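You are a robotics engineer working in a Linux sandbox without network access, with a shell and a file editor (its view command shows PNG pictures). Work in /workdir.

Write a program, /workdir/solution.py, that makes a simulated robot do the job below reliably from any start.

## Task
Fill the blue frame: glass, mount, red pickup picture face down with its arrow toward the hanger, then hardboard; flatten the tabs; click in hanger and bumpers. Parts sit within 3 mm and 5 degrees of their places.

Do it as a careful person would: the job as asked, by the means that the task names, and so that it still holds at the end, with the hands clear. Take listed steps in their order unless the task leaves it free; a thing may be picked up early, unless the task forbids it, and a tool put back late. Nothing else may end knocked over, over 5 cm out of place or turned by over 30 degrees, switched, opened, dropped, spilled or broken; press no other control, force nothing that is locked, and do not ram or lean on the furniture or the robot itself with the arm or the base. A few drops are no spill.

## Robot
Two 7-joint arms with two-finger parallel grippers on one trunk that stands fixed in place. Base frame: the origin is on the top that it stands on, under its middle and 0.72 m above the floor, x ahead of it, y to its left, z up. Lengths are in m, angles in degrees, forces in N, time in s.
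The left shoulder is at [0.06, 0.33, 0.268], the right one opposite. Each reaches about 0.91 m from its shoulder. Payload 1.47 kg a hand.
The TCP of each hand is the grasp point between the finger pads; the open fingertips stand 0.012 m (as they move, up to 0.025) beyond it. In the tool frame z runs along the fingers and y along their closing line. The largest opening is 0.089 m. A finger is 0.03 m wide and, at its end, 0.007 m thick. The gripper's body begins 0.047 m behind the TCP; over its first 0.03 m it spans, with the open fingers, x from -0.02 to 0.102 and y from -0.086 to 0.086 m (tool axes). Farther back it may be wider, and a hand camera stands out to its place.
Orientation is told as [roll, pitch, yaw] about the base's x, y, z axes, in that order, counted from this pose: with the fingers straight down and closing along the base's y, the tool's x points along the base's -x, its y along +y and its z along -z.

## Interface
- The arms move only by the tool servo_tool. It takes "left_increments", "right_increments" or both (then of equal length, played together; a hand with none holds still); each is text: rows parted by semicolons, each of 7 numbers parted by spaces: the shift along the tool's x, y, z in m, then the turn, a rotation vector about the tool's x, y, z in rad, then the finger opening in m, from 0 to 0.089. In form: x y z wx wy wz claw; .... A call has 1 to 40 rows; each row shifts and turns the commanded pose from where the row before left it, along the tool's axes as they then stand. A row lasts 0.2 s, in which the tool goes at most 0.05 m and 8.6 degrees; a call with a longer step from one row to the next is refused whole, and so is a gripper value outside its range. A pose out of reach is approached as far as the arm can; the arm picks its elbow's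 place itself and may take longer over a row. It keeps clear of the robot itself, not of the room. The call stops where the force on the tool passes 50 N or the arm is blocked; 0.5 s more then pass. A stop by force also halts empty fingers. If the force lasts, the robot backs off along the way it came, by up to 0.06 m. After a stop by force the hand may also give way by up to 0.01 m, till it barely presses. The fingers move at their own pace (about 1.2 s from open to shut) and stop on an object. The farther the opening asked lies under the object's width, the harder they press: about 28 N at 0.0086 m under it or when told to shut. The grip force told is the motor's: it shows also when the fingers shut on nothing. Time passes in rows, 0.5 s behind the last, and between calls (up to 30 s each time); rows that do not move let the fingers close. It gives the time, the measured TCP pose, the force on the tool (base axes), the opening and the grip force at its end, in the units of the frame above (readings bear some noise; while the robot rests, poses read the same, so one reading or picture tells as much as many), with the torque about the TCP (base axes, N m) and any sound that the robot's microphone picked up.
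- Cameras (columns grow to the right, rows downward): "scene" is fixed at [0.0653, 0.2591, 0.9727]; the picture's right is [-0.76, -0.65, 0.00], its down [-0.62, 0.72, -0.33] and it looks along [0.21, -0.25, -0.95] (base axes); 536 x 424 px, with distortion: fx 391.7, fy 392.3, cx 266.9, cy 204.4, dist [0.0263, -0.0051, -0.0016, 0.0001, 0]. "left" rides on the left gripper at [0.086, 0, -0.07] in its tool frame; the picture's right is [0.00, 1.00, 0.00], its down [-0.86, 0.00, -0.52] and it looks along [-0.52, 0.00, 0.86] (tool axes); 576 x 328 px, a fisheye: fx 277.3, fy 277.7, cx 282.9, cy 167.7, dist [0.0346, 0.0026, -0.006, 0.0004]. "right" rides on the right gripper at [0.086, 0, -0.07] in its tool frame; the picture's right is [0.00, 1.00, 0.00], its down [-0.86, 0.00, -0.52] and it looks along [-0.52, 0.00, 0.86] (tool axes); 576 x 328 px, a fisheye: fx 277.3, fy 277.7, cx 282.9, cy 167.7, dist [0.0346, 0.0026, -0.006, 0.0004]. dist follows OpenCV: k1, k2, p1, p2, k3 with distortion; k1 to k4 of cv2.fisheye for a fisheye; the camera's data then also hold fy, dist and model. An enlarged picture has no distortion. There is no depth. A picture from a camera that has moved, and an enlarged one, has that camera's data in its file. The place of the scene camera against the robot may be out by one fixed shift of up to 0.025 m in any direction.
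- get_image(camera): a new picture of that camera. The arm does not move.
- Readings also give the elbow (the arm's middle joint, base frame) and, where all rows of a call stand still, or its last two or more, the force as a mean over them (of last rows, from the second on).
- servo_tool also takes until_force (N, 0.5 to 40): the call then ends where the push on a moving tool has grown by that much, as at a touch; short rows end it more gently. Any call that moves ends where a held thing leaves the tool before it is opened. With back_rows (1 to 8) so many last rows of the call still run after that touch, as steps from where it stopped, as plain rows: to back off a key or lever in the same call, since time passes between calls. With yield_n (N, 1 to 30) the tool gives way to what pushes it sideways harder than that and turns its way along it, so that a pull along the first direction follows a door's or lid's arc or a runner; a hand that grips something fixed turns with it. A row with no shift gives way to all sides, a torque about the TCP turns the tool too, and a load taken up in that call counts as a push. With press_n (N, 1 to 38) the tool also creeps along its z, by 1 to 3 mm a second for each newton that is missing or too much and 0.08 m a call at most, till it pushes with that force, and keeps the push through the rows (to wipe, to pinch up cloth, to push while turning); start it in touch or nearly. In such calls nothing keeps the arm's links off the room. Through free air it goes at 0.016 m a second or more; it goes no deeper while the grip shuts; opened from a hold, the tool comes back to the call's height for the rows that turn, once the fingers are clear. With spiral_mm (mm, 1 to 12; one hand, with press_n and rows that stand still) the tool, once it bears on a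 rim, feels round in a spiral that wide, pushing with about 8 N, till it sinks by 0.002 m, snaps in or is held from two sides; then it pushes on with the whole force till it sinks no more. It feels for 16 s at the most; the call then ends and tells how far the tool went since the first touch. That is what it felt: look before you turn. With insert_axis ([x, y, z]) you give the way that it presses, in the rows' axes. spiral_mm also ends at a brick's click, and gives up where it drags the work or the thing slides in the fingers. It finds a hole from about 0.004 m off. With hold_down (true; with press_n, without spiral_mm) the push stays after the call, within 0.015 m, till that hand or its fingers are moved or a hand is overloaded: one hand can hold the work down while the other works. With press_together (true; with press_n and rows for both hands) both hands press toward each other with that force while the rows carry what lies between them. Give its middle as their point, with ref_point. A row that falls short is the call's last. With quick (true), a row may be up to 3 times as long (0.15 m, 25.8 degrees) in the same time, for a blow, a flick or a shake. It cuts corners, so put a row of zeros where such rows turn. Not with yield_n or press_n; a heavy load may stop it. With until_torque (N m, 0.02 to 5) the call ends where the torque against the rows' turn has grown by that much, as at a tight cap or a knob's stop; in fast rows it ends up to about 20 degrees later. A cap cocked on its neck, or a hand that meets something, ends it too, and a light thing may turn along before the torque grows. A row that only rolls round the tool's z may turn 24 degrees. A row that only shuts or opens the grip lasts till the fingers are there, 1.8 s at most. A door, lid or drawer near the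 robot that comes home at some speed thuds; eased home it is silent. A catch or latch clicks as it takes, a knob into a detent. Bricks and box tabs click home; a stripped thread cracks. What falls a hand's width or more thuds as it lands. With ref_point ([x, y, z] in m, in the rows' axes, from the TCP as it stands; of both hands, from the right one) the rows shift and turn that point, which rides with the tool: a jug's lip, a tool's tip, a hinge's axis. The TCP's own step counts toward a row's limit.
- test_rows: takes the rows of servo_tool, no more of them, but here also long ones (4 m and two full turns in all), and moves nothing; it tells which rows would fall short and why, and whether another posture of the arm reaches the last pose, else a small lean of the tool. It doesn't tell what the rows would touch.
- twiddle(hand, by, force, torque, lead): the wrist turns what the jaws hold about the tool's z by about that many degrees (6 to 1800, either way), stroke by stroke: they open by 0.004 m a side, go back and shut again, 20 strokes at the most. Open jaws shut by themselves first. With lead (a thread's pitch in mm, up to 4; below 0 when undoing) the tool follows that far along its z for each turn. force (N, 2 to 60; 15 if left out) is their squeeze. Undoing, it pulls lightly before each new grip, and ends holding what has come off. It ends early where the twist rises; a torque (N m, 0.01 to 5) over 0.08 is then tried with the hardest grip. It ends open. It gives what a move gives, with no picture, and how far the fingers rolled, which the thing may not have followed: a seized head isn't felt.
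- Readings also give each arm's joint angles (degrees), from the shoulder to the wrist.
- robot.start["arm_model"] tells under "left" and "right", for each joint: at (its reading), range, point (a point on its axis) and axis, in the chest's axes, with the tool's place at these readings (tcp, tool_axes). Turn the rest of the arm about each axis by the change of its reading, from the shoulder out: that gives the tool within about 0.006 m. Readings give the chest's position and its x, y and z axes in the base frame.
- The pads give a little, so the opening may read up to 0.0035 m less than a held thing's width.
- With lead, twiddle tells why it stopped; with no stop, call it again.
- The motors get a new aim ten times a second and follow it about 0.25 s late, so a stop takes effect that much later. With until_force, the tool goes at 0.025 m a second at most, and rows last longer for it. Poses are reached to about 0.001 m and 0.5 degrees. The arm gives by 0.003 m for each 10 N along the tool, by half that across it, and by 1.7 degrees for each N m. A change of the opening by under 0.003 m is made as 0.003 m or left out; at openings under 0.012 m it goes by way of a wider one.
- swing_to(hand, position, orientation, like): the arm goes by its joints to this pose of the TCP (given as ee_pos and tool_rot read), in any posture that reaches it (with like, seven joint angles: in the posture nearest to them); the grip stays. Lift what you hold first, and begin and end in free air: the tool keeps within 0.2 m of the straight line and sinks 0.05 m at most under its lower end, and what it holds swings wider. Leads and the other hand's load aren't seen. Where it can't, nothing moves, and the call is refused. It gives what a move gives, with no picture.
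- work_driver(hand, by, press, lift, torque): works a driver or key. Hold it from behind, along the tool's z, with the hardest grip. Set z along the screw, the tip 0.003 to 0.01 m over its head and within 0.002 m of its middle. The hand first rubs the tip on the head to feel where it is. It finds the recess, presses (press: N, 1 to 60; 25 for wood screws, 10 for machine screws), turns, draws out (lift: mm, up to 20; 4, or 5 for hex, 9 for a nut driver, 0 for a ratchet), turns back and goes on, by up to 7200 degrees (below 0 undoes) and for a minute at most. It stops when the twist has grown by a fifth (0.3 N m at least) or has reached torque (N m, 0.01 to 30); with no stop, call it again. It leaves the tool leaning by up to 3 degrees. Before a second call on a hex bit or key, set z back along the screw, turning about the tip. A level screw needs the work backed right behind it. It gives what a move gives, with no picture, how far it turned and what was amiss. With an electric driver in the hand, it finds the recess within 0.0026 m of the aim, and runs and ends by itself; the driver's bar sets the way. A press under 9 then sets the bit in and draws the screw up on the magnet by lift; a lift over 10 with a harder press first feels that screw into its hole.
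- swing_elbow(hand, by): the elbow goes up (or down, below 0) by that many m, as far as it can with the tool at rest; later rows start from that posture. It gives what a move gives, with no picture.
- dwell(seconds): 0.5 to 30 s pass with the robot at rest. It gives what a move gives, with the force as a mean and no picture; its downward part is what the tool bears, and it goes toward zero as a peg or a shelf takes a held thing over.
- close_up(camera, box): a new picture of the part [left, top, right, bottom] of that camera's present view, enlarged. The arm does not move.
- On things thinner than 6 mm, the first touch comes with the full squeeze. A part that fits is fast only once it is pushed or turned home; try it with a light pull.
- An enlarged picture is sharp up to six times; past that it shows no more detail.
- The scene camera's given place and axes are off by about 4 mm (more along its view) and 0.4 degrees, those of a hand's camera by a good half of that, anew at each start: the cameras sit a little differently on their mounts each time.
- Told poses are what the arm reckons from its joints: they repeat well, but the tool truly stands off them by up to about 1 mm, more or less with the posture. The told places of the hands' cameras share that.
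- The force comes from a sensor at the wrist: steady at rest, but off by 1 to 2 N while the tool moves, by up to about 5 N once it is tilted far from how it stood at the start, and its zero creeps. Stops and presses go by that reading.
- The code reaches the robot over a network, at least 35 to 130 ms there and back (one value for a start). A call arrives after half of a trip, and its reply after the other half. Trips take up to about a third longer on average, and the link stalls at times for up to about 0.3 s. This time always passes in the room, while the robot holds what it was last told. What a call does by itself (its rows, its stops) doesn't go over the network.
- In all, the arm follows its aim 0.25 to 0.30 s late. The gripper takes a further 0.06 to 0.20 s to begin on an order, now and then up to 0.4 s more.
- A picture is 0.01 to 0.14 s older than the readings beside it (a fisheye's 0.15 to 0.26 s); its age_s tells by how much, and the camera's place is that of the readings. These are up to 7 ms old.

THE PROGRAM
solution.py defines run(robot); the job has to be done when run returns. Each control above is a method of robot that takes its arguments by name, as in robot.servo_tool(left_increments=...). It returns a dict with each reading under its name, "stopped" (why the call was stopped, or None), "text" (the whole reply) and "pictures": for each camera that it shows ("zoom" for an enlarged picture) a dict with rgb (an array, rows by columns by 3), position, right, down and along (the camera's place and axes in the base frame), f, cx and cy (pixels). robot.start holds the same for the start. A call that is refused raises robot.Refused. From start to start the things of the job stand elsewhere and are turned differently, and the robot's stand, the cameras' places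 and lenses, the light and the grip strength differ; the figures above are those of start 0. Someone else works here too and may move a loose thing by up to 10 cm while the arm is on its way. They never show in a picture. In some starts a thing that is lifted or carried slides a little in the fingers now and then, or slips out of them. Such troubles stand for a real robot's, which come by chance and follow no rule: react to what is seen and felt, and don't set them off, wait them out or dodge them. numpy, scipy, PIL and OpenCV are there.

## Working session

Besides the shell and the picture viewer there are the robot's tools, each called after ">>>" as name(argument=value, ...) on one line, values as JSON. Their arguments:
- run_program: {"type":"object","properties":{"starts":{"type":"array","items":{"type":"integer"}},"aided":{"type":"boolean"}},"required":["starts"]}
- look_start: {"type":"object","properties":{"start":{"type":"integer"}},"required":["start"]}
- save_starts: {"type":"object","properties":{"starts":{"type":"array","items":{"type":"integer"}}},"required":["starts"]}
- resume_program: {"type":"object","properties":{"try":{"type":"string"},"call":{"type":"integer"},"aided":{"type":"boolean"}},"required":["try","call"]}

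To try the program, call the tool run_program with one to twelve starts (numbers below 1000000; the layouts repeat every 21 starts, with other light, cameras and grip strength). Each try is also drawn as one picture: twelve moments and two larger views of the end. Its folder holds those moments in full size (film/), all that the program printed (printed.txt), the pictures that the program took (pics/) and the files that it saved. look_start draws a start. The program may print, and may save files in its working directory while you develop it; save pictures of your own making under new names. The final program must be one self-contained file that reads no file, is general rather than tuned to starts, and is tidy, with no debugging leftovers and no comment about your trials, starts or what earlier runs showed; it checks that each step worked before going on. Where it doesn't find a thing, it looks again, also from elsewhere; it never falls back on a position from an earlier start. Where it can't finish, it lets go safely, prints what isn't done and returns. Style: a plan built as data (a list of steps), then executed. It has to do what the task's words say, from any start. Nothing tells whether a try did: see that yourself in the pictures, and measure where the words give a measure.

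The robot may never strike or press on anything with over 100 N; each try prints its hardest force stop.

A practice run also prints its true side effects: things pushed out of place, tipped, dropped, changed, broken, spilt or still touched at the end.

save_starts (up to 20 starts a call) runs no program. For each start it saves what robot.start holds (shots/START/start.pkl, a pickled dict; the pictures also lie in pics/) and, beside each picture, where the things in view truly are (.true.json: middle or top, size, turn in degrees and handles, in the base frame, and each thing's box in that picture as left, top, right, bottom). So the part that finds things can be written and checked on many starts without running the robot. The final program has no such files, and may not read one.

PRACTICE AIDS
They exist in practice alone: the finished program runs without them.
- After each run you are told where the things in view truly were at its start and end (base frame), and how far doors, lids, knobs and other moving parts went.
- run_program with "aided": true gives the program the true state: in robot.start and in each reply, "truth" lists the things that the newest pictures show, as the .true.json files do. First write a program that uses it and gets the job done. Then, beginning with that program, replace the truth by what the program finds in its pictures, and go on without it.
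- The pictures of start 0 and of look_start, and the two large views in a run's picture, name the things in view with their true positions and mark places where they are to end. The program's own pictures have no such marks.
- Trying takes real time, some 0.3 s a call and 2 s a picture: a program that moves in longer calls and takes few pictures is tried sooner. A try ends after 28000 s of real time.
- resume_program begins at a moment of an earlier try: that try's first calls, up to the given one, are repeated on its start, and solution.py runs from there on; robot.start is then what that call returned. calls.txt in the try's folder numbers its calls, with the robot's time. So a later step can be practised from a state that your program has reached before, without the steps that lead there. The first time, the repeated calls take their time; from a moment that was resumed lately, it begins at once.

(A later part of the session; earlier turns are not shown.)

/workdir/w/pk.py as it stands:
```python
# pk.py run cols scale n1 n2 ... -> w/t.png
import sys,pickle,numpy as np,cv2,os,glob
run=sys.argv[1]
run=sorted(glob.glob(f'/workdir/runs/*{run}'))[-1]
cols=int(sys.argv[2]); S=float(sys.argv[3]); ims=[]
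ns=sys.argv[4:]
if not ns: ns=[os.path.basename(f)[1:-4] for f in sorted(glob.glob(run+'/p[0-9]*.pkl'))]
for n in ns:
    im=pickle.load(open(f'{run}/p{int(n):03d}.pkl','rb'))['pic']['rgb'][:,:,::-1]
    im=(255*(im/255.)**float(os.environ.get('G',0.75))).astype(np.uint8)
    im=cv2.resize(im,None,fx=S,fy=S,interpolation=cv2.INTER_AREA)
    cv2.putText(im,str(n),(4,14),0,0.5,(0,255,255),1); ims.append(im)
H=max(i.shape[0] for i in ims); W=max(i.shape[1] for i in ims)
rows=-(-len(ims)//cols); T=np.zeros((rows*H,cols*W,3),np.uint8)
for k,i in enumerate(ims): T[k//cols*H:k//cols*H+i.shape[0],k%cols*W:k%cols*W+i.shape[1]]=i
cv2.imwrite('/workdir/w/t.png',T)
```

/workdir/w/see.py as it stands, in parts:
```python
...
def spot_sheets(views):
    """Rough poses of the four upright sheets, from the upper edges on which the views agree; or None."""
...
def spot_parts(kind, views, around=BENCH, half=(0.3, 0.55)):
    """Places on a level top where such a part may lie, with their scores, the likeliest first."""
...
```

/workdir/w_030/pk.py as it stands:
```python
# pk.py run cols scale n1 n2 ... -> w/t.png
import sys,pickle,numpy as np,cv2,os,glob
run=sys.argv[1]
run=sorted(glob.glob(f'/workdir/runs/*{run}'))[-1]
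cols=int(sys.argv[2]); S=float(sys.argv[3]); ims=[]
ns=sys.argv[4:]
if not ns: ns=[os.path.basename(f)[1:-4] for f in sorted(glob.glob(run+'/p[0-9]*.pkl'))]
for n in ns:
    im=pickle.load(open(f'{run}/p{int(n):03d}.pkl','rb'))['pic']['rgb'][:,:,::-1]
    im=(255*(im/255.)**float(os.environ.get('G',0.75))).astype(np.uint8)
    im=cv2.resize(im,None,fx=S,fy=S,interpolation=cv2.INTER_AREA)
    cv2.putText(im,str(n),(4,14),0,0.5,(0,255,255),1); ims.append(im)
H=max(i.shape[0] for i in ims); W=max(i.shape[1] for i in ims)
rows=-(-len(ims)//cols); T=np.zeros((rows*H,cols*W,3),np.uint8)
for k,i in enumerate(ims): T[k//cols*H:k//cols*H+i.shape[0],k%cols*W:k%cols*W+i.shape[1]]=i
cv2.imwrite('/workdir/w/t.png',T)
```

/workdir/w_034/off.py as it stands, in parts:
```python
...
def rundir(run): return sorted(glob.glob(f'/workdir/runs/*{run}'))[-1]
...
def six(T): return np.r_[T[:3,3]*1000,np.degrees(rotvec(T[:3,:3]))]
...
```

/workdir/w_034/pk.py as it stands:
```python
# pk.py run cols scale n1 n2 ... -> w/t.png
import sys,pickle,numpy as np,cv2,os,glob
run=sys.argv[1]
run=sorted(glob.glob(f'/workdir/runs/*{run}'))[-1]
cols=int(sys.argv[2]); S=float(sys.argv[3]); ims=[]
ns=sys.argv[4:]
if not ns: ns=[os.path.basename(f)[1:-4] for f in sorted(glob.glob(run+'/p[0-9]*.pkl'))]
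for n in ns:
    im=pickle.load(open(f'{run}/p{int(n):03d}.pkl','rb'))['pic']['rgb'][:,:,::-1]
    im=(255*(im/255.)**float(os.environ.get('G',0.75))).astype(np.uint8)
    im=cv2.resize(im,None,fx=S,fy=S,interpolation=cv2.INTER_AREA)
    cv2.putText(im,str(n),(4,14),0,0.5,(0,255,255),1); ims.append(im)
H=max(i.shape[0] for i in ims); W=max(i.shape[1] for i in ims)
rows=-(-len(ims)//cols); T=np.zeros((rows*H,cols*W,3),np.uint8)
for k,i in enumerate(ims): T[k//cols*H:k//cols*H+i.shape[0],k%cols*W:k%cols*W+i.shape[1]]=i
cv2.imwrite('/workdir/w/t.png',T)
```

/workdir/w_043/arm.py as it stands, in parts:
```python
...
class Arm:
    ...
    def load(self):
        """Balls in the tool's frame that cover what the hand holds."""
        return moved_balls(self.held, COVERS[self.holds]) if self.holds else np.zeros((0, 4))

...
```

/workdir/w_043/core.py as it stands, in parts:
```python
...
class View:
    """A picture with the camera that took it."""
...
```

```bash
cd /workdir && grep -n "^SPOTS\|^FOUND\|^TROUBLE\|^STEP 11" runs/043_start124/log.txt | cut -c1-260; echo; grep -n "^TAB\|TRUE\|^STEP 1[01]\|TROUBLE" runs/043_start117/log.txt | cut -c1-220
```

```text
69:SPOTS bumper [([299, -142, 0], 0.87), ([288, -339, 0], 0.79), ([416, -156, 0], 0.66), ([415, -280, 0], 0.66), ([230, -188, 0], 0.46), ([251, 376, 0], 0.37)]
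70:SPOTS hanger [([216, -300, 0], 0.14), ([-30, -100, 0], 0.06), ([12, -141, 0], 0.05)]
364:STEP 11 click in the hanger call 329 t 528.3
373:FOUND hanger 90 [ 217.33 -296.31    5.51] 18 {0: 23, 90: 48, 180: 22}
374:TROUBLE no hanger is where one seemed to be call 339 ['click_in', 'fetch_part', 'pick_part']
404:SPOTS bumper [([299, -141, 0], 0.9), ([288, -339, 0], 0.78), ([416, -156, 0], 0.68), ([415, -279, 0], 0.68), ([231, -190, 0], 0.47), ([228, -238, 0], 0.46)]
405:SPOTS hanger [([-30, -99, 0], 0.06), ([12, -142, 0], 0.06), ([-30, -241, 0], 0.05)]
414:FOUND hanger 180 [-33.05 -94.78  10.38] 91 {0: 20, 90: 20, 180: 22}
415:TROUBLE no hanger is where one seemed to be call 376 ['click_in', 'fetch_part', 'pick_part']
447:SPOTS bumper [([299, -141, 0], 0.89), ([289, -339, 0], 0.79), ([416, -156, 0], 0.68), ([415, -279, 0], 0.68), ([230, -189, 0], 0.46), ([228, -238, 0], 0.46)]
448:SPOTS hanger [([-30, -240, 0], 0.06), ([12, -140, 0], 0.05), ([202, -306, 0], 0.05)]
461:FOUND hanger 180 [ -24.86 -212.9     7.  ] 167 {0: 26, 90: 28, 180: 34}
462:TROUBLE no hanger is where one seemed to be call 422 ['click_in', 'fetch_part', 'pick_part']
494:SPOTS bumper [([299, -141, 0], 0.89), ([288, -339, 0], 0.78), ([416, -156, 0], 0.68), ([415, -281, 0], 0.67), ([231, -190, 0], 0.46), ([229, -239, 0], 0.46)]
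495:SPOTS hanger [([11, -142, 0], 0.06), ([202, -306, 0], 0.05), ([98, -171, 0], 0.04)]
505:FOUND hanger 90 [   6.47 -145.81   10.57] -59 {0: 16, 90: 18, 180: 18}
506:TROUBLE no hanger is where one seemed to be call 463 ['click_in', 'fetch_part', 'pick_part']
508:TROUBLE the right hand finds no free way call 464 ['recover', 'with_either_arm', 'park', 'approach']
510:TROUBLE the right hand finds no free way call 465 ['recover', 'with_either_arm', 'park', 'approach']

217:STEP 10 flatten the tabs call 193 t 336.0
221:TABS [0.04, 0.04, 0.16, 0.01, 0.02, 0.01]
238:TAB 2 (0, 0, 15) 20 -1.0 [-6.  -7.6 26.7]
253:TAB 4 (0, 0, 0) 20 -0.6 [-5.1 -5.6 27.2]
267:TAB 3 (0, 0, 0) 20 -0.6 [-3.7 -5.4 28. ]
275:TABS [0.0, 0.05, 1.49, 1.68, 2.03, 0.02]
295:TAB 0 (0, 0, 0) 20 -0.1 [-4.3  6.7 28.4]
308:TAB 1 (0, 0, 0) 20 -0.4 [-2.8  5.2 26.5]
321:TAB 5 (0, 15, 15) 20 5.4 [-1.3  3.6 27.4]
323:TROUBLE the right hand did not get through: it fell short call 300 ['flatten_tabs', 'fold_tab', 'move']
334:TABS [2.09, 1.54, 1.51, 1.62, 2.01, 0.11]
337:TABS [2.09, 1.53, 1.52, 1.66, 2.04, 0.09]
354:TAB 5 (0, 15, 15) 20 5.5 [-1.7  3.  27. ]
356:TROUBLE the right hand did not get through: it fell short call 332 ['flatten_tabs', 'fold_tab', 'move']
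367:TABS [2.07, 1.52, 1.5, 1.66, 2.03, 0.1]
370:TABS [2.1, 1.53, 1.53, 1.66, 2.02, 0.1]
389:TAB 5 (0, 0, 15) 20 7.5 [-1.   3.9 26.4]
399:TAB 5 (0, 0, 15) 38 2.3 [-0.7  3.7 28.5]
407:TABS [2.09, 1.52, 1.5, 1.65, 2.03, 2.21]
408:   TRUE left steel tab [0.241, 0.083, 0.022] None None None 22.7
409:   TRUE far left steel tab [0.273, 0.143, 0.018] None None None -0.0
410:   TRUE near left steel tab [0.277, 0.025, 0.02] None None None -0.0
411:   TRUE far right steel tab [0.373, 0.146, 0.018] None None None -0.0
412:   TRUE near right steel tab [0.377, 0.029, 0.019] None None None -0.0
413:   TRUE right steel tab [0.409, 0.089, 0.018] None None None -0.0
414:   TRUE blue frame [0.325, 0.086, 0.011] 2.0 1 [0.0, 0.022] 
415:TROUBLE not all tabs lie flat call 381 ['flatten_tabs', 'require']
423:TABS [2.1, 1.52, 1.52, 1.64, 2.0, 2.19]
426:TABS [2.11, 1.53, 1.52, 1.66, 2.05, 2.25]
445:TAB 5 (0, 0, 15) 20 0.2 [-3.1  2.7 26.2]
453:TABS [2.06, 1.5, 1.48, 1.61, 2.0, 2.11]
454:   TRUE left steel tab [0.244, 0.082, 0.02] None None None 3.2
455:   TRUE near left steel tab [0.28, 0.025, 0.02] None None None -0.0
456:   TRUE far left steel tab [0.276, 0.143, 0.018] None None None -0.0
457:   TRUE near right steel tab [0.38, 0.028, 0.019] None None None -0.0
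458:   TRUE far right steel tab [0.376, 0.146, 0.018] None None None -0.0
459:   TRUE right steel tab [0.412, 0.088, 0.018] None None None -0.0
460:   TRUE blue frame [0.328, 0.085, 0.011] 2.0 1 [0.0, 0.022] 
461:STEP 11 click in the hanger call 418 t 660.0
```

```bash
cd /workdir && ls runs/043_start112 runs/043_start112/film | grep -v "^p[0-9]" | tr '\n' ' '; sed -n '216,340p' runs/043_start112/log.txt | cut -c1-200 | grep -v " pic " | head -130
```

```text
runs/043_start112: calls.txt film film.png log.txt pics printed.txt solution.py start.pkl state00.pkl state01.pkl state02.pkl state03.pkl state04.pkl state05.pkl state06.pkl state07.pkl state08.pkl state09.pkl state10.pkl state11.pkl state12.pkl state13.pkl state14.pkl state15.pkl state16.pkl  runs/043_start112/film: 00_0s.png 01_34s.png 02_62s.png 03_110s.png 04_168s.png 05_242s.png 06_302s.png 07_418s.png 08_583s.png 09_763s.png 10_851s.png 11_946s.png #197 357 sw l [429.5 380.1 329.9] [   0    0 -180] F [ 0.1 -0.4 -0.5] w 0.0 q [ -7 -20  -1 121   0  80  -8]   
#198 359 sw r [213.2  30.8 224. ] [   0   20 -180] F [ 0.   0.3 -0.1] w 88.8 q [ 78 -18  -1 139 -24  57  89]   
TABS [0.16, 0.2, 0.01, 0.01, 0.04, 0.05]
#200 362 se r [213.4  30.8 223.9] [   0   20 -180] F [0.  0.3 0. ] w 0.0 q [ 78 -18  -1 139 -24  57  89]   
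#201 364 sw r [252.5 -33.6  92.9] [ -20    0 -180] F [-0.1  0.4  0.3] w 0.0 q [ 57 -15  -1 163  36  19  23]   
#203 365 se r [253.2 -33.4  55.1] [ -20    0 -180] F [0.2 0.4 0.2] w 0.0 q [ 65  -6  -5 161  54  12   7]   
#204 368 se r [253.3 -33.3  41.4] [ -20    0 -180] F [-0.4  0.4  1.4] w 0.0 q [ 66  -2  -5 160  64  11  -1] {'until_force': 3.0} TOUCH 
#205 370 se r [253.7 -32.9  40.2] [ -20    0 -180] F [-4.3 -7.7 28.7] w 0.0 q [ 66  -1  -5 159  68  10  -5] {'press_n': 28, 'insert_axis': [0.0017453283658983082, 0.34037903178548, 0.9402866948700666]
#206 374 sw l [161.7  76.8  79.1] [  0   0 -88] F [-0.1 -0.6 -0.4] w 0.0 q [ 65 -23   4 167   2  36 159]   
#208 375 se l [162.4  76.4  54.5] [  0   0 -88] F [-0.1 -0.6 -0.2] w 0.0 q [ 64 -17   4 168   3  29 158]   
#209 379 se l [195.1  78.2  55.4] [  0   0 -88] F [-0.2 -0.4 -0.4] w 0.0 q [ 61 -14   1 166   1  29 154]   
#210 380 se l [194.8  78.2  52.4] [  0   0 -88] F [-1.  -0.5  0.3] w 0.0 q [ 60 -14   2 166   1  28 154] {'until_force': 3.0} TOUCH 
#211 382 se l [195.5  77.2  50.2] [  0   0 -88] F [-1.3  2.4  8.5] w 0.0 q [ 60 -13   2 166   1  28 154]   
#212 383 se l [195.7  76.8  47.2] [  0   0 -88] F [-0.5  1.1  7.8] w 0.0 q [ 60 -12   2 166   0  27 154]   
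#213 384 se l [196.2  77.   44.1] [  0   0 -88] F [0.1 1.6 8.9] w 0.0 q [ 60 -12   2 166   0  26 154]   
#214 385 se l [196.4  76.9  43.1] [  0   0 -88] F [ 0.3  3.7 14.3] w 0.0 q [ 60 -11   2 166   0  26 154]   
#215 386 se l [196.4  76.9  43.1] [  0   0 -88] F [-0.4  4.9 17.6] w 0.0 q [ 60 -11   2 166   0  26 154]   
#216 386 se l [196.4  76.9  43. ] [  0   0 -88] F [-0.9  6.  20.6] w 0.0 q [ 60 -11   2 166   0  26 154]   
#217 388 se l [195.2  77.8  54.9] [  0   0 -88] F [-0.4 -0.3 -0.4] w 0.0 q [ 60 -14   2 166   1  29 153]   
#218 390 se l [195.3  77.   43.4] [  0   0 -88] F [-0.8 -0.2  0.3] w 0.0 q [ 60 -12   2 166   1  26 153] {'until_force': 2.5} TOUCH 
TAB 3 (0, 0, 0) 20 -0.5 [-1.8 -6.4 29. ]
#219 391 se l [194.5  79.1  54.7] [  0   0 -88] F [-0.3 -0.3 -0.5] w 0.0 q [ 60 -15   2 166   1  29 153]   
#220 392 se l [194.9  78.9  79.1] [  0   0 -88] F [ 0.  -0.6 -0.4] w 0.0 q [ 60 -20   2 165   2  35 152]   
#221 396 sw l [340.3  83.1  79. ] [ 0  0 92] F [-0.5 -0.4 -0.3] w 0.0 q [ 48  -2  -7 148  -1  35 -46]   
#223 398 se l [340.   83.4  53.3] [ 0  0 92] F [-0.2 -0.4 -0.5] w 0.0 q [ 48   2  -7 148   0  30 -47]   
#224 401 se l [306.7  81.9  54.3] [ 0  0 92] F [-0.2 -0.6 -0.4] w 0.0 q [ 50  -2  -5 153   0  30 -42]   
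#225 402 se l [307.   81.9  54. ] [ 0  0 92] F [-0.2 -0.5 -0.4] w 0.0 q [ 50  -2  -5 153   0  30 -43] {'until_force': 3.0} TOUCH 
#226 404 se l [310.   80.4  52.9] [ 0  0 92] F [1.5 0.3 7.9] w 0.0 q [ 50  -2  -5 153  -1  28 -42]   
#227 405 se l [309.1  80.3  49.8] [ 0  0 92] F [0.5 0.2 8. ] w 0.0 q [ 50  -1  -5 153   0  28 -42]   
#228 406 se l [308.2  80.1  46.1] [ 0  0 92] F [-1.5  0.7  8.8] w 0.0 q [ 50   0  -4 153   0  27 -43]   
#229 407 se l [308.   80.3  43.5] [ 0  0 92] F [-1.7  1.1 10. ] w 0.0 q [ 50   0  -4 153   0  27 -42]   
#230 408 se l [308.   80.3  43. ] [ 0  0 92] F [-5.3  0.7 15.5] w 0.0 q [ 50   0  -4 153   0  27 -43]   
#231 409 se l [308.1  80.3  43. ] [ 0  0 92] F [-7.   2.6 21.3] w 0.0 q [ 50   0  -4 153   0  27 -43]   
#232 410 se l [307.   82.1  54.5] [ 0  0 92] F [-0.3 -0.7 -0.4] w 0.0 q [ 49  -2  -4 153   0  29 -42]   
#233 412 se l [307.   81.2  43.4] [ 0  0 92] F [-0.4 -0.4  0.3] w 0.0 q [ 49   0  -4 153   0  27 -43] {'until_force': 2.5} TOUCH 
TAB 1 (0, 0, 0) 20 -0.4 [-1.5 -3.5 26.6]
#234 413 se l [307.   83.3  54.5] [ 0  0 92] F [-0.6 -0.5 -0.6] w 0.0 q [ 49  -3  -4 154   0  29 -44]   
#235 414 se l [306.9  82.7  78.5] [ 0  0 92] F [-0.4 -0.1 -0.4] w 0.0 q [ 49  -7  -4 153   0  34 -43]   
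#236 415 se l [307.   83.  118.8] [ 0  0 92] F [-0.3 -0.6 -0.5] w 0.0 q [ 48 -13  -4 151  -1  42 -42]   
#237 418 sw l [248.7 143.9  78.6] [   0    0 -178] F [-0.4 -0.6 -0.5] w 0.0 q [ 44 -25   1 169   1  36  46]   
#239 419 se l [248.2 144.5  54. ] [   0    0 -178] F [-0.4 -0.5 -0.4] w 0.0 q [ 44 -19   1 170   1  29  46]   
#240 423 se l [249.8 110.4  55.2] [   0    0 -178] F [-0.3 -0.5 -0.7] w 0.0 q [ 46 -14   4 165   2  29  49]   
#241 424 se l [249.7 110.7  51.2] [   0    0 -178] F [-0.2  0.4 -0.1] w 0.0 q [ 46 -13   4 165   2  28  49] {'until_force': 3.0} TOUCH 
#242 425 se l [250.5 109.7  49.4] [   0    0 -178] F [-3.5  0.1  7.8] w 0.0 q [ 46 -12   4 165   2  27  49]   
#243 426 se l [250.4 109.1  46.6] [   0    0 -178] F [-3.3 -1.8  8.4] w 0.0 q [ 46 -12   4 165   2  26  49]   
#244 427 se l [250.6 108.6  43.1] [   0    0 -178] F [-3.7 -1.4  9.4] w 0.0 q [ 46 -11   4 165   2  25  49]   
#245 428 se l [250.7 108.6  42.9] [   0    0 -178] F [-5.8  1.4 17.3] w 0.0 q [ 45 -10   4 165   2  25  49]   
#246 429 se l [250.8 108.6  42.9] [   0    0 -178] F [-6.6  2.4 20.3] w 0.0 q [ 45 -10   4 165   2  25  49]   
#247 430 se l [250.1 111.2  55. ] [   0    0 -178] F [ 0.  -0.3 -0.5] w 0.0 q [ 45 -14   4 165   2  29  49]   
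#248 433 se l [250.1 110.9  43.5] [   0    0 -178] F [-0.5 -0.2  0.1] w 0.0 q [ 45 -11   4 165   2  26  49] {'until_force': 2.5} TOUCH 
TAB 2 (0, 0, 0) 20 -0.4 [-1.8 -3.1 28.6]
#249 433 se l [249.9 111.1  54.8] [   0    0 -178] F [-0.4 -0.4 -0.6] w 0.0 q [ 45 -14   5 165   2  29  50]   
#250 434 se l [249.8 110.9  78.9] [   0    0 -178] F [-0.2 -0.5 -0.5] w 0.0 q [ 45 -19   5 164   2  35  50]   
#251 436 se r [253.  -33.6  88.9] [ -20    0 -180] F [-0.1  0.3 -0.1] w 0.0 q [ 58 -14  -1 163  37  18  22]   
#252 438 sw l [430.2 379.3 330.1] [  0   0 180] F [-0.5 -0.4 -0.5] w 0.0 q [ -7 -21  -1 121   0  80  -7]   
#253 440 se r [253.  -33.4  88.8] [ -20    0 -180] F [-0.1  0.3  0.1] w 87.6 q [ 58 -14  -1 163  37  18  22]   
#254 442 sw r [212.   30.1 224.7] [   0   20 -180] F [-0.1  0.4 -0.1] w 87.6 q [ 78 -19  -1 139 -24  57  90]   
TABS [0.18, 1.67, 1.99, 2.12, 0.01, 0.04]
#256 446 sw r [ 430.  -379.8  330.1] [  0   0 180] F [-0.2  0.3  0. ] w 87.6 q [ -8 -21   0 121   0  80  -8]   
#257 448 se r [ 430.1 -379.4  329.8] [  0   0 180] F [-0.1  0.4  0.1] w 0.0 q [ -7 -20   0 121   0  80  -8]   
#258 450 sw l [254.8  96.  133.3] [ 20   0 180] F [-0.3 -0.5 -0.6] w 0.0 q [ 42 -35   3 169  28  35  23]   
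#260 451 se l [254.7  95.3  93.3] [ 20   0 180] F [-0.5 -0.4 -0.6] w 0.0 q [ 47 -26   0 171  35  24  16]   
#262 452 se l [254.7  95.8  54.9] [ 20   0 180] F [-0.5 -0.3 -0.6] w 0.0 q [ 58 -15  -8 170  50  14   3]   
#263 454 se l [254.4  95.7  41.9] [ 20   0 180] F [-0.5 -0.2  1. ] w 0.0 q [ 63 -11 -11 169  60  12  -6] {'until_force': 3.0} TOUCH 
#264 456 se l [254.9  95.6  40. ] [ 20   0 180] F [-9.6  9.6 32.5] w 0.0 q [ 65 -10 -12 168  64  11  -9] {'press_n': 28, 'insert_axis': [0.0017453283658983086, -0.34201962239933303, 0.9396911895525639
#265 460 sw r [258.6 -81.9  79. ] [0 0 2] F [0.1 0.3 0.1] w 0.0 q [  48  -13    3  159    1   34 -132]   
#267 461 se r [258.5 -82.2  53.4] [0 0 2] F [ 0.1  0.3 -0.2] w 0.0 q [  48   -8    3  160    1   28 -131]   
#268 465 se r [257.1 -48.3  54.5] [0 0 2] F [-0.1  0.3  0. ] w 0.0 q [  50   -4    6  155    1   29 -127]   
#269 466 se r [257.2 -49.   51.3] [0 0 2] F [-0.3 -0.4  0.6] w 0.0 q [  49   -3    6  155    1   28 -127] {'until_force': 3.0} TOUCH 
#270 468 se r [257.3 -47.4  47.9] [0 0 2] F [-1.5  0.2  4.7] w 0.0 q [  49   -2    6  155    1   27 -127]   
#271 469 se r [257.8 -47.3  44. ] [0 0 2] F [-0.8  1.3  4.7] w 0.0 q [  49   -2    6  155    1   26 -127]   
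#272 470 se r [257.8 -47.3  43. ] [0 0 2] F [-3.7 -1.9 13.7] w 0.0 q [  49   -1    6  155    0   26 -127]   
#273 471 se r [257.8 -47.3  42.9] [0 0 2] F [-4.2 -2.6 16.8] w 0.0 q [  49   -1    6  155    0   26 -127]   
#274 472 se r [257.9 -47.3  42.9] [0 0 2] F [-4.9 -3.7 19.4] w 0.0 q [  49   -1    6  155    0   26 -127]   
#275 473 se r [257.4 -48.5  54.9] [0 0 2] F [-0.3  0.4 -0.1] w 0.0 q [  49   -4    6  155    1   29 -128]   
#276 475 se r [257.6 -48.3  43.3] [0 0 2] F [-0.2  0.3  0.5] w 0.0 q [  49   -1    6  155    0   26 -128] {'until_force': 2.5} TOUCH 
TAB 5 (0, 0, 0) 20 -0.4 [-5.2  6.  26.8]
#277 476 se r [257.4 -48.9  54.6] [0 0 2] F [-0.3  0.6 -0.1] w 0.0 q [  49   -4    6  155    1   29 -128]   
#278 477 se r [257.7 -49.1  79.7] [0 0 2] F [0.6 0.5 0. ] w 0.0 q [  49   -8    6  154    2   34 -128]   
#279 480 sw r [167.1 -20.8  79.2] [  0   0 -88] F [0.  0.3 0. ] w 0.0 q [ 69 -11   2 157   1  34 -22]   
#281 481 se r [167.2 -21.4  54.1] [  0   0 -88] F [-0.3  0.3  0. ] w 0.0 q [ 68  -6   2 158   1  28 -22]   
#282 485 se r [200.4 -19.9  54.3] [  0   0 -88] F [-0.2  0.3 -0.2] w 0.0 q [ 66  -4   0 155   1  29 -27]   
#283 486 se r [200.4 -19.9  51.8] [  0   0 -88] F [-0.5  0.5  0.1] w 0.0 q [ 66  -4   0 155   1  28 -27] {'until_force': 3.0} TOUCH 
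#284 487 se r [201.3 -19.2  49.1] [  0   0 -88] F [-0.4 -1.4  4.3] w 0.0 q [ 66  -3   0 155   0  28 -27]   
#285 489 se r [201.7 -19.2  44.4] [  0   0 -88] F [0.7 0.1 4.1] w 0.0 q [ 66  -2   0 155   0  26 -27]   
#286 490 se r [201.7 -19.1  42.9] [  0   0 -88] F [-0.1 -3.4 11.9] w 0.0 q [ 66  -2   0 155   0  26 -27]   
#287 491 se r [201.7 -19.1  42.8] [  0   0 -88] F [-1.7 -6.2 17.8] w 0.0 q [ 66  -2   0 155   0  26 -27]   
#288 492 se r [201.7 -19.1  42.8] [  0   0 -88] F [-1.6 -6.7 20.1] w 0.0 q [ 66  -2   0 155   0  26 -26]   
#289 493 se r [200.3 -19.7  55.3] [  0   0 -88] F [-0.2  0.3 -0.1] w 0.0 q [ 65  -4   0 155   0  29 -27]   
#290 495 se r [200.7 -19.4  43. ] [  0   0 -88] F [-0.3  0.2  0.6] w 0.0 q [ 65  -2   0 156   0  26 -27] {'until_force': 2.5} TOUCH 
TAB 4 (0, 0, 0) 20 -0.8 [-3.3  6.1 28.8]
#291 496 se r [199.9 -19.9  54.7] [  0   0 -88] F [ 0.1  0.2 -0.2] w 0.0 q [ 65  -4   1 155   0  29 -27]   
#292 497 se r [199.5 -20.4  79. ] [  0   0 -88] F [-0.1  0.4 -0.2] w 0.0 q [ 65  -9   1 155   0  34 -27]   
#293 499 se r [199.4 -20.  259.5] [  0   0 -88] F [-0.1  0.5 -0.3] w 0.0 q [ 64 -27   2 137   1  69 -27]   
#294 503 sw r [345.5 -15.   78.4] [ 0  0 92] F [-0.5  0.4  0. ] w 0.0 q [ 46   6   2 137   0  37 136]   
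#296 504 se r [345.6 -14.8  53.4] [ 0  0 92] F [-0.2  0.2 -0.1] w 0.0 q [ 46  10   2 138   0  33 136]   
#297 508 se r [312.2 -15.7  55.2] [ 0  0 92] F [-0.3  0.3 -0.3] w 0.0 q [ 48   6   3 143   0  32 139]   
#298 509 se r [312.9 -15.7  53.7] [ 0  0 92] F [0.3 0.2 0.1] w 0.0 q [ 48   6   3 142   0  31 139] {'until_force': 3.0} TOUCH 
#299 510 se r [315.1 -14.9  53.5] [ 0  0 92] F [ 2.  -0.8  8.7] w 0.0 q [ 48   6   3 142  -1  31 140]   
#300 512 se r [314.3 -14.5  49.7] [ 0  0 92] F [ 0.1 -0.7  8.7] w 0.0 q [ 48   7   3 142   0  30 139]   
#301 513 se r [313.2 -14.6  45.9] [ 0  0 92] F [-1.7  0.   8.6] w 0.0 q [ 48   8   3 143   0  30 139]   
#302 514 se r [312.8 -14.5  43.6] [ 0  0 92] F [-2.5  0.   9.8] w 0.0 q [ 48   8   3 143   0  29 139]   
#303 515 se r [313.  -14.4  42.6] [ 0  0 92] F [-4.4 -4.2 16.3] w 0.0 q [ 48   8   3 142  -1  30 140]   
#304 516 se r [313.  -14.4  42.6] [ 0  0 92] F [-4.7 -3.  17.8] w 0.0 q [ 48   8   3 143  -1  29 140]   
#305 516 se r [313.1 -14.4  42.6] [ 0  0 92] F [-5.8 -5.7 21.1] w 0.0 q [ 48   8   3 142  -1  30 140]   
#306 518 se r [311.7 -16.3  54.4] [ 0  0 92] F [-0.2  0.3 -0.4] w 0.0 q [ 48   6   3 143   0  31 139]   
#307 520 se r [311.6 -16.1  43.3] [ 0  0 92] F [-0.3  0.2  0.6] w 0.0 q [ 48   8   3 143  -1  29 140] {'until_force': 2.5} TOUCH 
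TAB 0 (0, 0, 0) 20 -0.4 [-2.9  5.3 30.8]
#308 521 se r [312.2 -16.4  54.5] [ 0  0 92] F [-0.5  0.3  0. ] w 0.0 q [ 48   6   3 143   0  31 140]   
#309 522 se r [312.5 -16.4  79.3] [ 0  0 92] F [-0.2  0.6  0.1] w 0.0 q [ 48   2   4 142   0  36 140]   
#310 523 se l [254.7  95.5  92.3] [  20    0 -180] F [-0.5 -0.4 -0.9] w 0.0 q [ 48 -26  -1 171  35  24  16]   
#311 526 sw l [429.9 378.6 329.8] [  0   0 180] F [-0.1 -0.3 -0.6] w 0.0 q [ -7 -20   0 121   0  80  -7]   
#312 528 se r [312.5 -16.5  78.9] [ 0  0 92] F [-0.2  0.3 -0.4] w 87.6 q [ 48   2   4 142   0  36 140]   
#313 530 sw r [213.9  32.4 224.8] [   0   20 -180] F [-0.1  0.2 -0.4] w 88.0 q [ 78 -18  -1 138 -24  57  89]   
TABS [1.6, 1.64, 1.98, 2.11, 2.1, 1.8]
STEP 11 click in the hanger call 314 t 530.0
#315 533 sw r [ 361.5 -311.3  112.3] [  0   0 180] F [-0.2  0.3  0. ] w 87.6 q [  3 -22   0 160   0  42   4]   
#317 536 sw r [ 364.6 -297.   112.1] [  0 -15 -60] F [-0.4  0.2 -0.2] w 87.6 q [ 14 -24  -1 163 -24  39 -88]   
#319 542 sw r [ 378.1 -300.9  112.4] [ 0  0 60] F [-0.2  0.2  0. ] w 87.6 q [  3 -18   2 157   1  42 125]   
```

View /workdir/runs/043_start112/film.png

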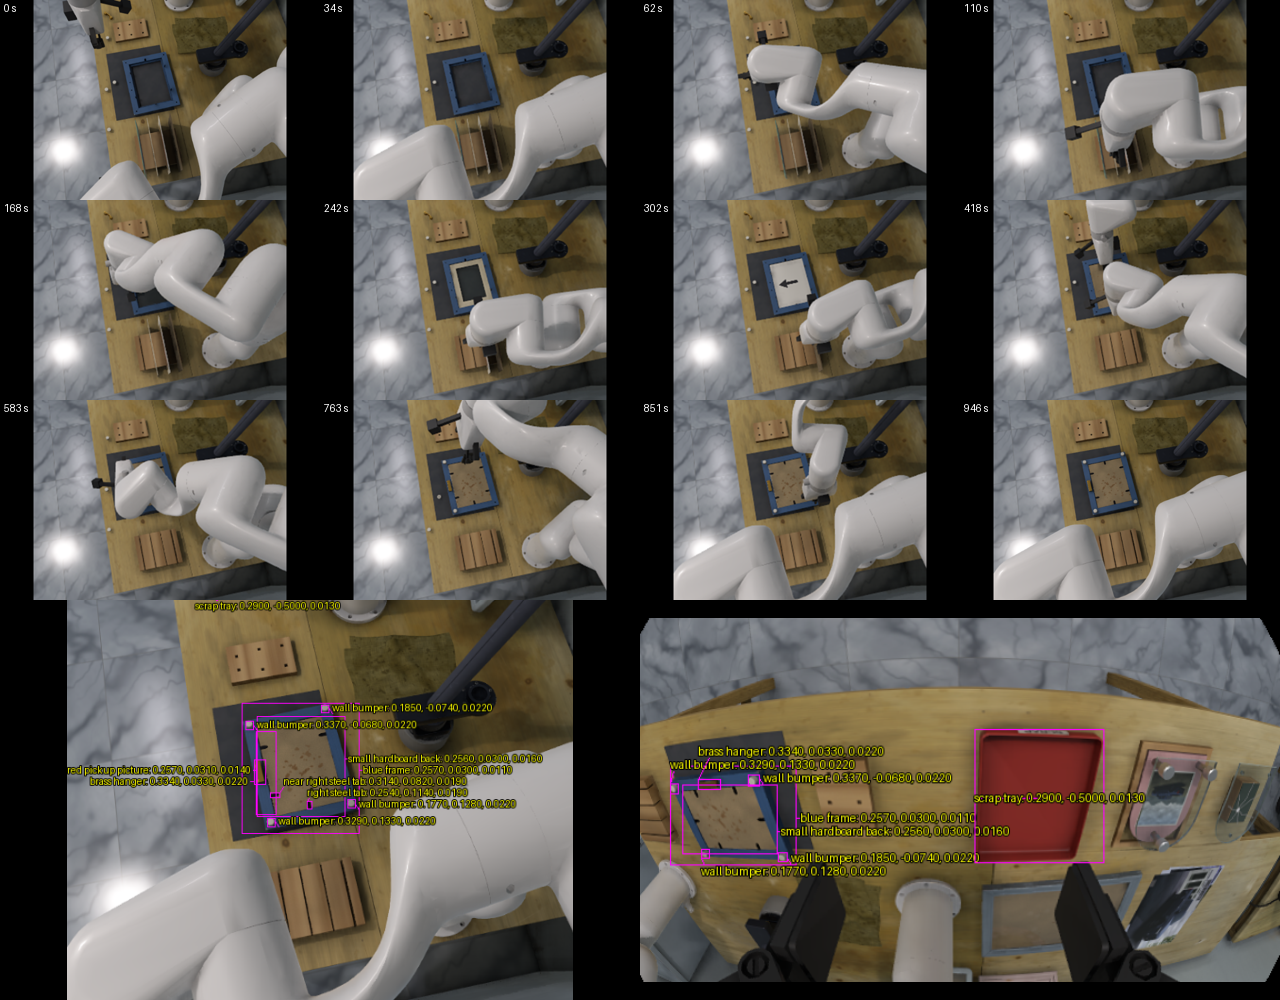

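```bash
cd /workdir && python -c "
import cv2
im=cv2.imread('runs/043_start112/film/11_946s.png'); print(im.shape)
c=im[90:260,150:330]; cv2.imwrite('w/t.png',cv2.resize(c,None,fx=5,fy=5,interpolation=cv2.INTER_CUBIC))"; cat runs/043_start112/printed.txt | cut -c1-600; grep -n "^TROUBLE\|^FOUND\|^STEP 1" runs/043_start112/log.txt | cut -c1-200
```

```text
(400, 640, 3)
5:STEP 1 measure the right camera call 3 t 7.7
215:STEP 10 flatten the tabs call 196 t 352.7
334:STEP 11 click in the hanger call 314 t 530.0
341:FOUND hanger 90 [ 373.13 -302.17    6.2 ] -53 {0: 59, 90: 130, 180: 67}
395:STEP 12 click in the bumper 1 call 364 t 610.5
404:FOUND bumper 0 [ 387.46 -196.26    6.46] 0 {0: 36, 52: 13, 90: 13, 180: 27}
441:STEP 13 click in the bumper 2 call 402 t 668.7
450:FOUND bumper 0 [423.02  24.71   6.35] 0 {0: 32, 52: 14, 90: 10, 180: 24}
484:STEP 14 click in the bumper 3 call 437 t 721.0
492:FOUND bumper 52 [457.55  34.02   3.44] 5 {0: 3, 52: 5, 90: 2, 180: 2}
493:TROUBLE no bumper is where one seemed to be call 444 ['click_in', 'fetch_part', 'pick_part']
531:FOUND bumper 180 [380.14  62.39  11.97] 0 {0: 42, 52: 17, 90: 20, 180: 48}
587:STEP 15 click in the bumper 4 call 527 t 877.4
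596:FOUND bumper 0 [434.78 180.29   6.17] 0 {0: 35, 52: 14, 90: 12, 180: 27}
636:STEP 16 take the hands away call 567 t 938.7
```

View /workdir/w/t.png

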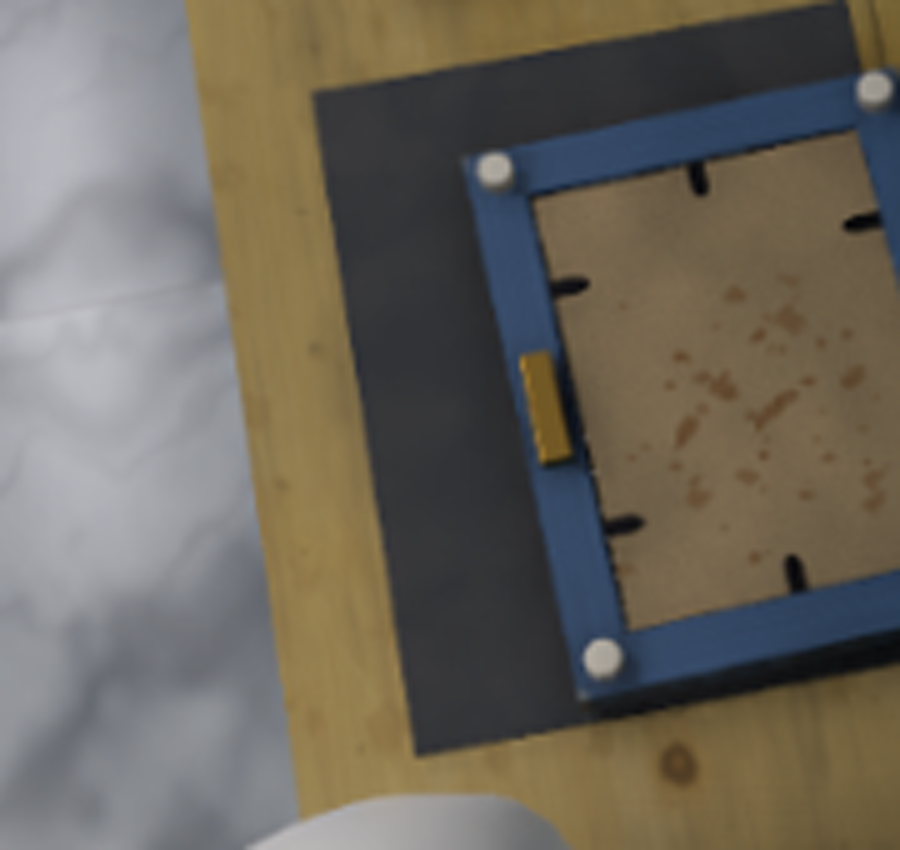

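```bash
cd /workdir && python -c "
import cv2
im=cv2.imread('runs/043_start112/film/11_946s.png'); print(im.shape)
c=im[85:250,200:400]; cv2.imwrite('w/t.png',cv2.resize(c,None,fx=3.5,fy=3.5,interpolation=cv2.INTER_CUBIC))"; python - <<'E'
import pickle,glob
d='/workdir/runs/043_start112'
for f in sorted(glob.glob(d+'/p[0-9]*.pkl')):
    p=pickle.load(open(f,'rb')); t=p.get('truth')
    if not t: continue
    t=t['things'] if isinstance(t,dict) else t
    x=[(a['name'][:10],a.get('now')) for a in t if 'tab' in a['name']]
    if x and int(f[-7:-4])>190: print(f[-8:],x)
E
```

```text
(400, 640, 3)
p199.pkl [('far right ', 100.0), ('far left s', 100.0), ('right stee', 100.0), ('left steel', 100.0), ('near right', 100.0), ('near left ', 100.0)]
p255.pkl [('far left s', 100.0), ('far right ', -0.0), ('left steel', 100.0), ('right stee', -0.0), ('near left ', 100.0), ('near right', -0.0)]
p490.pkl [('left steel', -0.0), ('right stee', -0.0), ('far left s', -0.0), ('far right ', -0.0)]
p494.pkl [('left steel', -0.0), ('right stee', -0.0), ('far left s', -0.0), ('far right ', -0.0)]
p504.pkl [('far right ', -0.0), ('right stee', -0.0), ('far left s', -0.0), ('left steel', -0.0)]
p505.pkl [('far right ', -0.0), ('right stee', -0.0), ('far left s', -0.0), ('left steel', -0.0)]
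p531.pkl [('right stee', -0.0), ('far right ', -0.0), ('left steel', -0.0), ('far left s', -0.0)]
p533.pkl [('right stee', -0.0), ('far right ', -0.0), ('left steel', -0.0), ('far left s', -0.0)]
p535.pkl [('right stee', -0.0), ('far right ', -0.0), ('left steel', -0.0), ('far left s', -0.0)]
p539.pkl [('right stee', -0.0), ('far right ', -0.0), ('left steel', -0.0), ('far left s', -0.0)]
p545.pkl [('far left s', -0.0), ('left steel', -0.0), ('far right ', -0.0), ('right stee', -0.0)]
p546.pkl [('far left s', -0.0), ('left steel', -0.0), ('far right ', -0.0), ('right stee', -0.0)]
```

View /workdir/w/t.png

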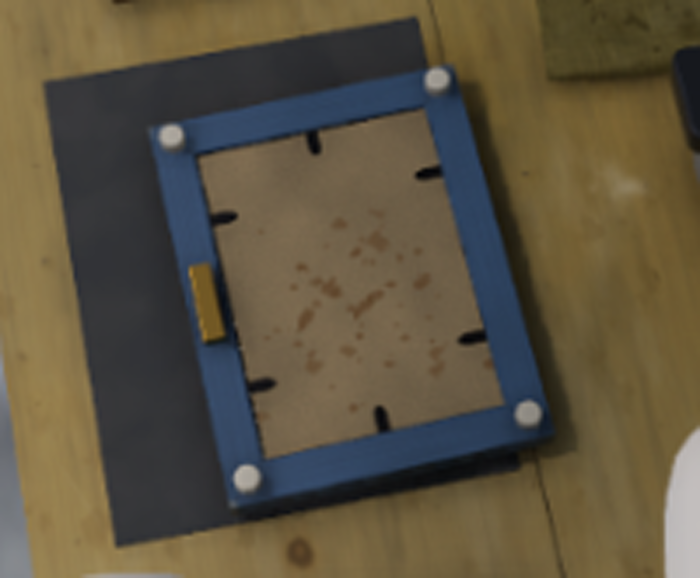

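```bash
cd /workdir && cat w/off.py; cat w/mock.py; free -m; cat /sys/fs/cgroup/memory.max /sys/fs/cgroup/memory.events 2>/dev/null; dmesg 2>/dev/null | tail -5
```

```text
import glob,pickle,sys,os
for _f in ('core','see','arm')+tuple(os.environ.get('MORE','').split()): exec(compile(open(f'/workdir/w/{_f}.py').read(),_f,'exec'))
np.set_printoptions(precision=2, suppress=True, linewidth=200)
def rundir(run): return sorted(glob.glob(f'/workdir/runs/*{run}'))[-1]
def load(run,n=None):
    out=[]
    for f in sorted(glob.glob(rundir(run)+'/p[0-9]*.pkl'),key=lambda f:int(os.path.basename(f)[1:-4])):
        k=int(os.path.basename(f)[1:-4])
        if n is not None and k not in n: continue
        d=pickle.load(open(f,'rb')); d['n']=k
        if d['camera']!='scene':
            r=d['read']; h=d['camera']
            d['tool']=pose(r[h+'_ee_pos'],Rotation.from_euler('xyz',r[h+'_tool_rot'],degrees=True).as_matrix()@TOOL_DOWN)
        out.append(d)
    return out
def six(T): return np.r_[T[:3,3]*1000,np.degrees(rotvec(T[:3,:3]))]
def things(d):
    t=d['truth']; return (t['things'] if isinstance(t,dict) else t) or []
def known(P):
    k={}
    for d in P:
        for t in things(d): k[(t['name'],tuple(np.round(t['centre'],2)))]=t
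    return list(k.values())
def draw(view,shape=None,at=None,blockers=(),size=None,G=.75):
    im=np.ascontiguousarray((255*(view.rgb[:,:,::-1]/255.)**G).astype(np.uint8))
    for s,a in (shape if isinstance(shape,list) else [(shape,at)] if shape else []):
        for p in view.project(s.edges(a,view,blockers)[0]): cv2.circle(im,tuple(np.round(p*16).astype(int)),16,(0,0,255),-1,cv2.LINE_AA,4)
    return im if size is None else cv2.resize(im,None,fx=size/im.shape[1],fy=size/im.shape[1],interpolation=cv2.INTER_AREA)
def tile(ims,cols,out='/workdir/w/t.png'):
    H=max(i.shape[0] for i in ims); W=max(i.shape[1] for i in ims); T=np.zeros((-(-len(ims)//cols)*H,cols*W,3),np.uint8)
    for k,i in enumerate(ims): T[k//cols*H:k//cols*H+i.shape[0],k%cols*W:k%cols*W+i.shape[1]]=i if i.ndim==3 else i[...,None]
    cv2.imwrite(out,T)
DATA=['018_start0','018_start8']+['019_start%d'%s for s in (11,16,17,19,23,26)]
# kinematic stand-in for the robot, for planning tests
import os; os.environ['MORE']='job parts final'
exec(open('/workdir/w/off.py').read())
QUIET=True
def log(*a):
    if not QUIET: print(*a)
class Refused(Exception): pass
class Mock:
    Refused=Refused
    def __init__(s,start,read=None):
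        s.start=dict(start); s.tag=''; s.n=0
        if read: s.start.update(read)
        s.r={k:v for k,v in s.start.items() if k!='pictures'}; s.r['stopped']=None
        s.ch={h:Chain(start['arm_model'][h],pose(start['chest position'],np.array(start['chest axes']).T)) for h in('left','right')}
        for h in s.ch: s.set(h,np.array(s.r[h+'_joint angles'],float))
        s.start.update(s.r)
    def set(s,h,q,T=None):
        T=s.ch[h].forward(q)[0] if T is None else T
        s.r=dict(s.r); s.r[h+'_joint angles']=q; s.r[h+'_ee_pos']=T[:3,3].copy(); s.r[h+'_tool_rot']=Rotation.from_matrix(T[:3,:3]@TOOL_DOWN.T).as_euler('xyz',degrees=True); s.r['T'+h]=T
    def say(s,*a): pass
    def swing_to(s,hand,position,orientation,like):
        T=pose(position,Rotation.from_euler('xyz',orientation,degrees=True).as_matrix()@TOOL_DOWN); s.n+=1
        s.set(hand,np.array(like),T); s.r['stopped']=None; return s.r
    def test_rows(s,**k): return {'text':'ok'}
    def servo_tool(s,**k):
        s.n+=1
        for h in s.ch:
            if h+'_increments' in k:
                T=s.r['T'+h]; path=[]
                for row in k[h+'_increments'].split(';'):
                    v=np.array(row.split(),float); T=T@nudge(v); path.append(T)
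                q=s.ch[h].follow(s.r[h+'_joint angles'],path)
                if q is None: s.r=dict(s.r,stopped='fell short (mock)'); return s.r
                s.set(h,q[-1],T); s.r[h+'_grip_width']=v[6]
        s.r['stopped']=None; return s.r
def restore(job,run,k):
    _,d=pickle.load(open(rundir(run)+'/state%02d.pkl'%k,'rb'))
    for a,s in zip(job.arms,d.pop('_arms')): a.__dict__.update(s)
    job.__dict__.update(d)
def shot(n): return pickle.load(open(f'/workdir/shots/{n}/start.pkl','rb'))
def why(a,joints,opening,spare=(),other=None):
    boxes={n:b for n,b in a.cell.things.items() if n not in spare}
    upper,lower,tips=a.bulk(joints,opening); partner=np.vstack(a.other.bulk(*(other or (a.other.joints,a.other.opening)))[:2])
    links,outer=np.vstack([upper,lower]),np.vstack([lower,tips])
    g=dict(low=(lower[:,2]-lower[:,3]).min()-CLUTTER,body=box_gap(np.vstack([upper,outer]),ROBOT_BODY)-.006,bases=ball_gap(outer,a.cell.bases)-.006,sh=ball_gap(outer[2:],upper[-1:]),partner=ball_gap(np.vstack([upper,outer]),partner)-.004,
      side=-1 if ((np.abs(links[:,1])+links[:,3]>0.58)&(links[:,2]-links[:,3]<0.42)).any() else 1)
    for n,b in boxes.items(): g['L'+n]=box_gap(links,[b])-.008; g['T'+n]=box_gap(tips,[b])-.004
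    return {k:round(float(v)*1000,1) for k,v in g.items() if v<0}
               total        used        free      shared  buff/cache   available
Mem:            3984         351        3234          13         634        3633
Swap:              0           0           0
```

```bash
cd /workdir && cat > w/z1.py <<'E'
exec(open('/workdir/w/off.py').read())
import resource,time,tracemalloc
P=load('043_start121')
_,d=pickle.load(open(rundir('043_start121')+'/state03.pkl','rb'))
cor=dict(zip(('left','right'),[a['correction'] for a in d['_arms']]))
views=[View(p['pic'],cor[p['camera']]) for p in P if p['camera']!='scene'][1:]
print(len(views),views[0].rgb.shape,resource.getrusage(0).ru_maxrss/1000)
t=time.time(); s=spot_sheets(views); print(time.time()-t,resource.getrusage(0).ru_maxrss/1000,[six(a) for a in s])
t=time.time(); s=spot_parts('bumper',views); print(time.time()-t,resource.getrusage(0).ru_maxrss/1000)
E
python w/z1.py
```

```text
23 (576, 576, 3) 129.696
8.425800085067749 499.848 [array([256., 284., 134.,   0.,   0.,  90.]), array([292., 286., 134.,   0.,   0.,  90.]), array([332., 284., 134.,   0.,   0.,  90.]), array([218., 282., 134.,   0.,   0.,  90.])]
3.1847891807556152 499.848
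```

```bash
cd /workdir && sed -n '364,376p;500,515p' runs/043_start124/log.txt | cut -c1-220; python w/pk.py 043_start124 3 0.7 335 337 339
```

```text
STEP 11 click in the hanger call 329 t 528.3
#330 532 sw r [ 231.9 -296.   112.3] [   0  -15 -165] F [ 0.9  0.6 -0.8] w 88.4 q [ 12 -40   0 169  -1  66  -2]   
#331 pic right [221, 77, 334, 191] click in the hanger
#332 534 sw r [ 215.7 -342.7  204.7] [  0 -30  90] F [ 0.4 -0.1 -1.2] w 88.4 q [-39 -56  -2 164  21  92  47]   
#334 535 se r [ 215.8 -342.6  104.1] [  0 -30  90] F [ 0.5 -0.2 -0.9] w 88.4 q [-38 -46  -1 176  24  71  40]   
#335 pic right [221, 76, 335, 190] click in the hanger
#336 540 sw r [ 242.9 -326.2  146.5] [  0  15 -45] F [ 0.7  0.3 -1.1] w 88.4 q [  -8  -47   -2  167    8   72 -147]   
#338 541 se r [ 243.1 -326.8  106.6] [  0  15 -45] F [ 0.6  0.3 -1. ] w 88.4 q [  -7  -41   -3  171    8   62 -148]   
#339 pic right [221, 77, 335, 191] click in the hanger
FOUND hanger 90 [ 217.33 -296.31    5.51] 18 {0: 23, 90: 48, 180: 22}
TROUBLE no hanger is where one seemed to be call 339 ['click_in', 'fetch_part', 'pick_part']
#340 551 se r [ 249.8 -334.2  144.8] [  0  15 -45] F [ 0.7  0.3 -1.2] w 88.4 q [  -8  -44   -4  166    7   71 -148]   
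#341 554 sw r [ 430.  -379.6  329.9] [  0   0 180] F [ 0.7  0.5 -0.7] w 88.4 q [ -8 -20   0 121   0  80  -7]   
#459 816 sw r [  52.4 -130.5  104.7] [   0  -30 -165] F [ 1.8  0.5 -0.7] w 88.4 q [ 67 -30   0 167  26  65  36]   
#460 pic right [223, 76, 336, 190] click in the hanger
#461 820 sw r [   1.2 -211.1  104.1] [   0  -30 -135] F [ 1.5  1.4 -1.4] w 88.4 q [ 80 -45   5 175  22  76  27]   
#462 824 sw r [  44.  -122.4  105.9] [ 0 15 30] F [ 1.   0.9 -1. ] w 88.4 q [  84  -38   -1  170   14   57 -136]   
#463 pic right [220, 76, 334, 190] click in the hanger
FOUND hanger 90 [   6.47 -145.81   10.57] -59 {0: 16, 90: 18, 180: 18}
TROUBLE no hanger is where one seemed to be call 463 ['click_in', 'fetch_part', 'pick_part']
#464 834 se r [  52.9 -117.6  145.3] [ 0 15 30] F [ 0.6  1.  -1. ] w 88.4 q [  82  -41   -2  165   12   66 -135]   
TROUBLE the right hand finds no free way call 464 ['recover', 'with_either_arm', 'park', 'approach']
#465 837 se r [  62.2 -112.4  183.7] [ 0 15 30] F [ 0.9  0.9 -1. ] w 88.4 q [  81  -43   -3  159   10   74 -135]   
TROUBLE the right hand finds no free way call 465 ['recover', 'with_either_arm', 'park', 'approach']
#466 840 se r [  70.6 -107.5  222.1] [ 0 15 30] F [ 0.9  1.1 -1. ] w 88.4 q [  80  -43   -4  153    9   80 -134]   
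#467 842 se l [429.8 379.6 329.8] [   0    0 -180] F [-0.5  0.1 -0.2] w 88.4 q [ -7 -20   0 121   0  80  -8]   
END calls 467Traceback (most recent call last):
  File "/workdir/w/pk.py", line 9, in <module>
    im=pickle.load(open(f'{run}/p{int(n):03d}.pkl','rb'))['pic']['rgb'][:,:,::-1]
                   ~~~~^^^^^^^^^^^^^^^^^^^^^^^^^^^^^^^^^
FileNotFoundError: [Errno 2] No such file or directory: '/workdir/runs/043_start124/p337.pkl'
```

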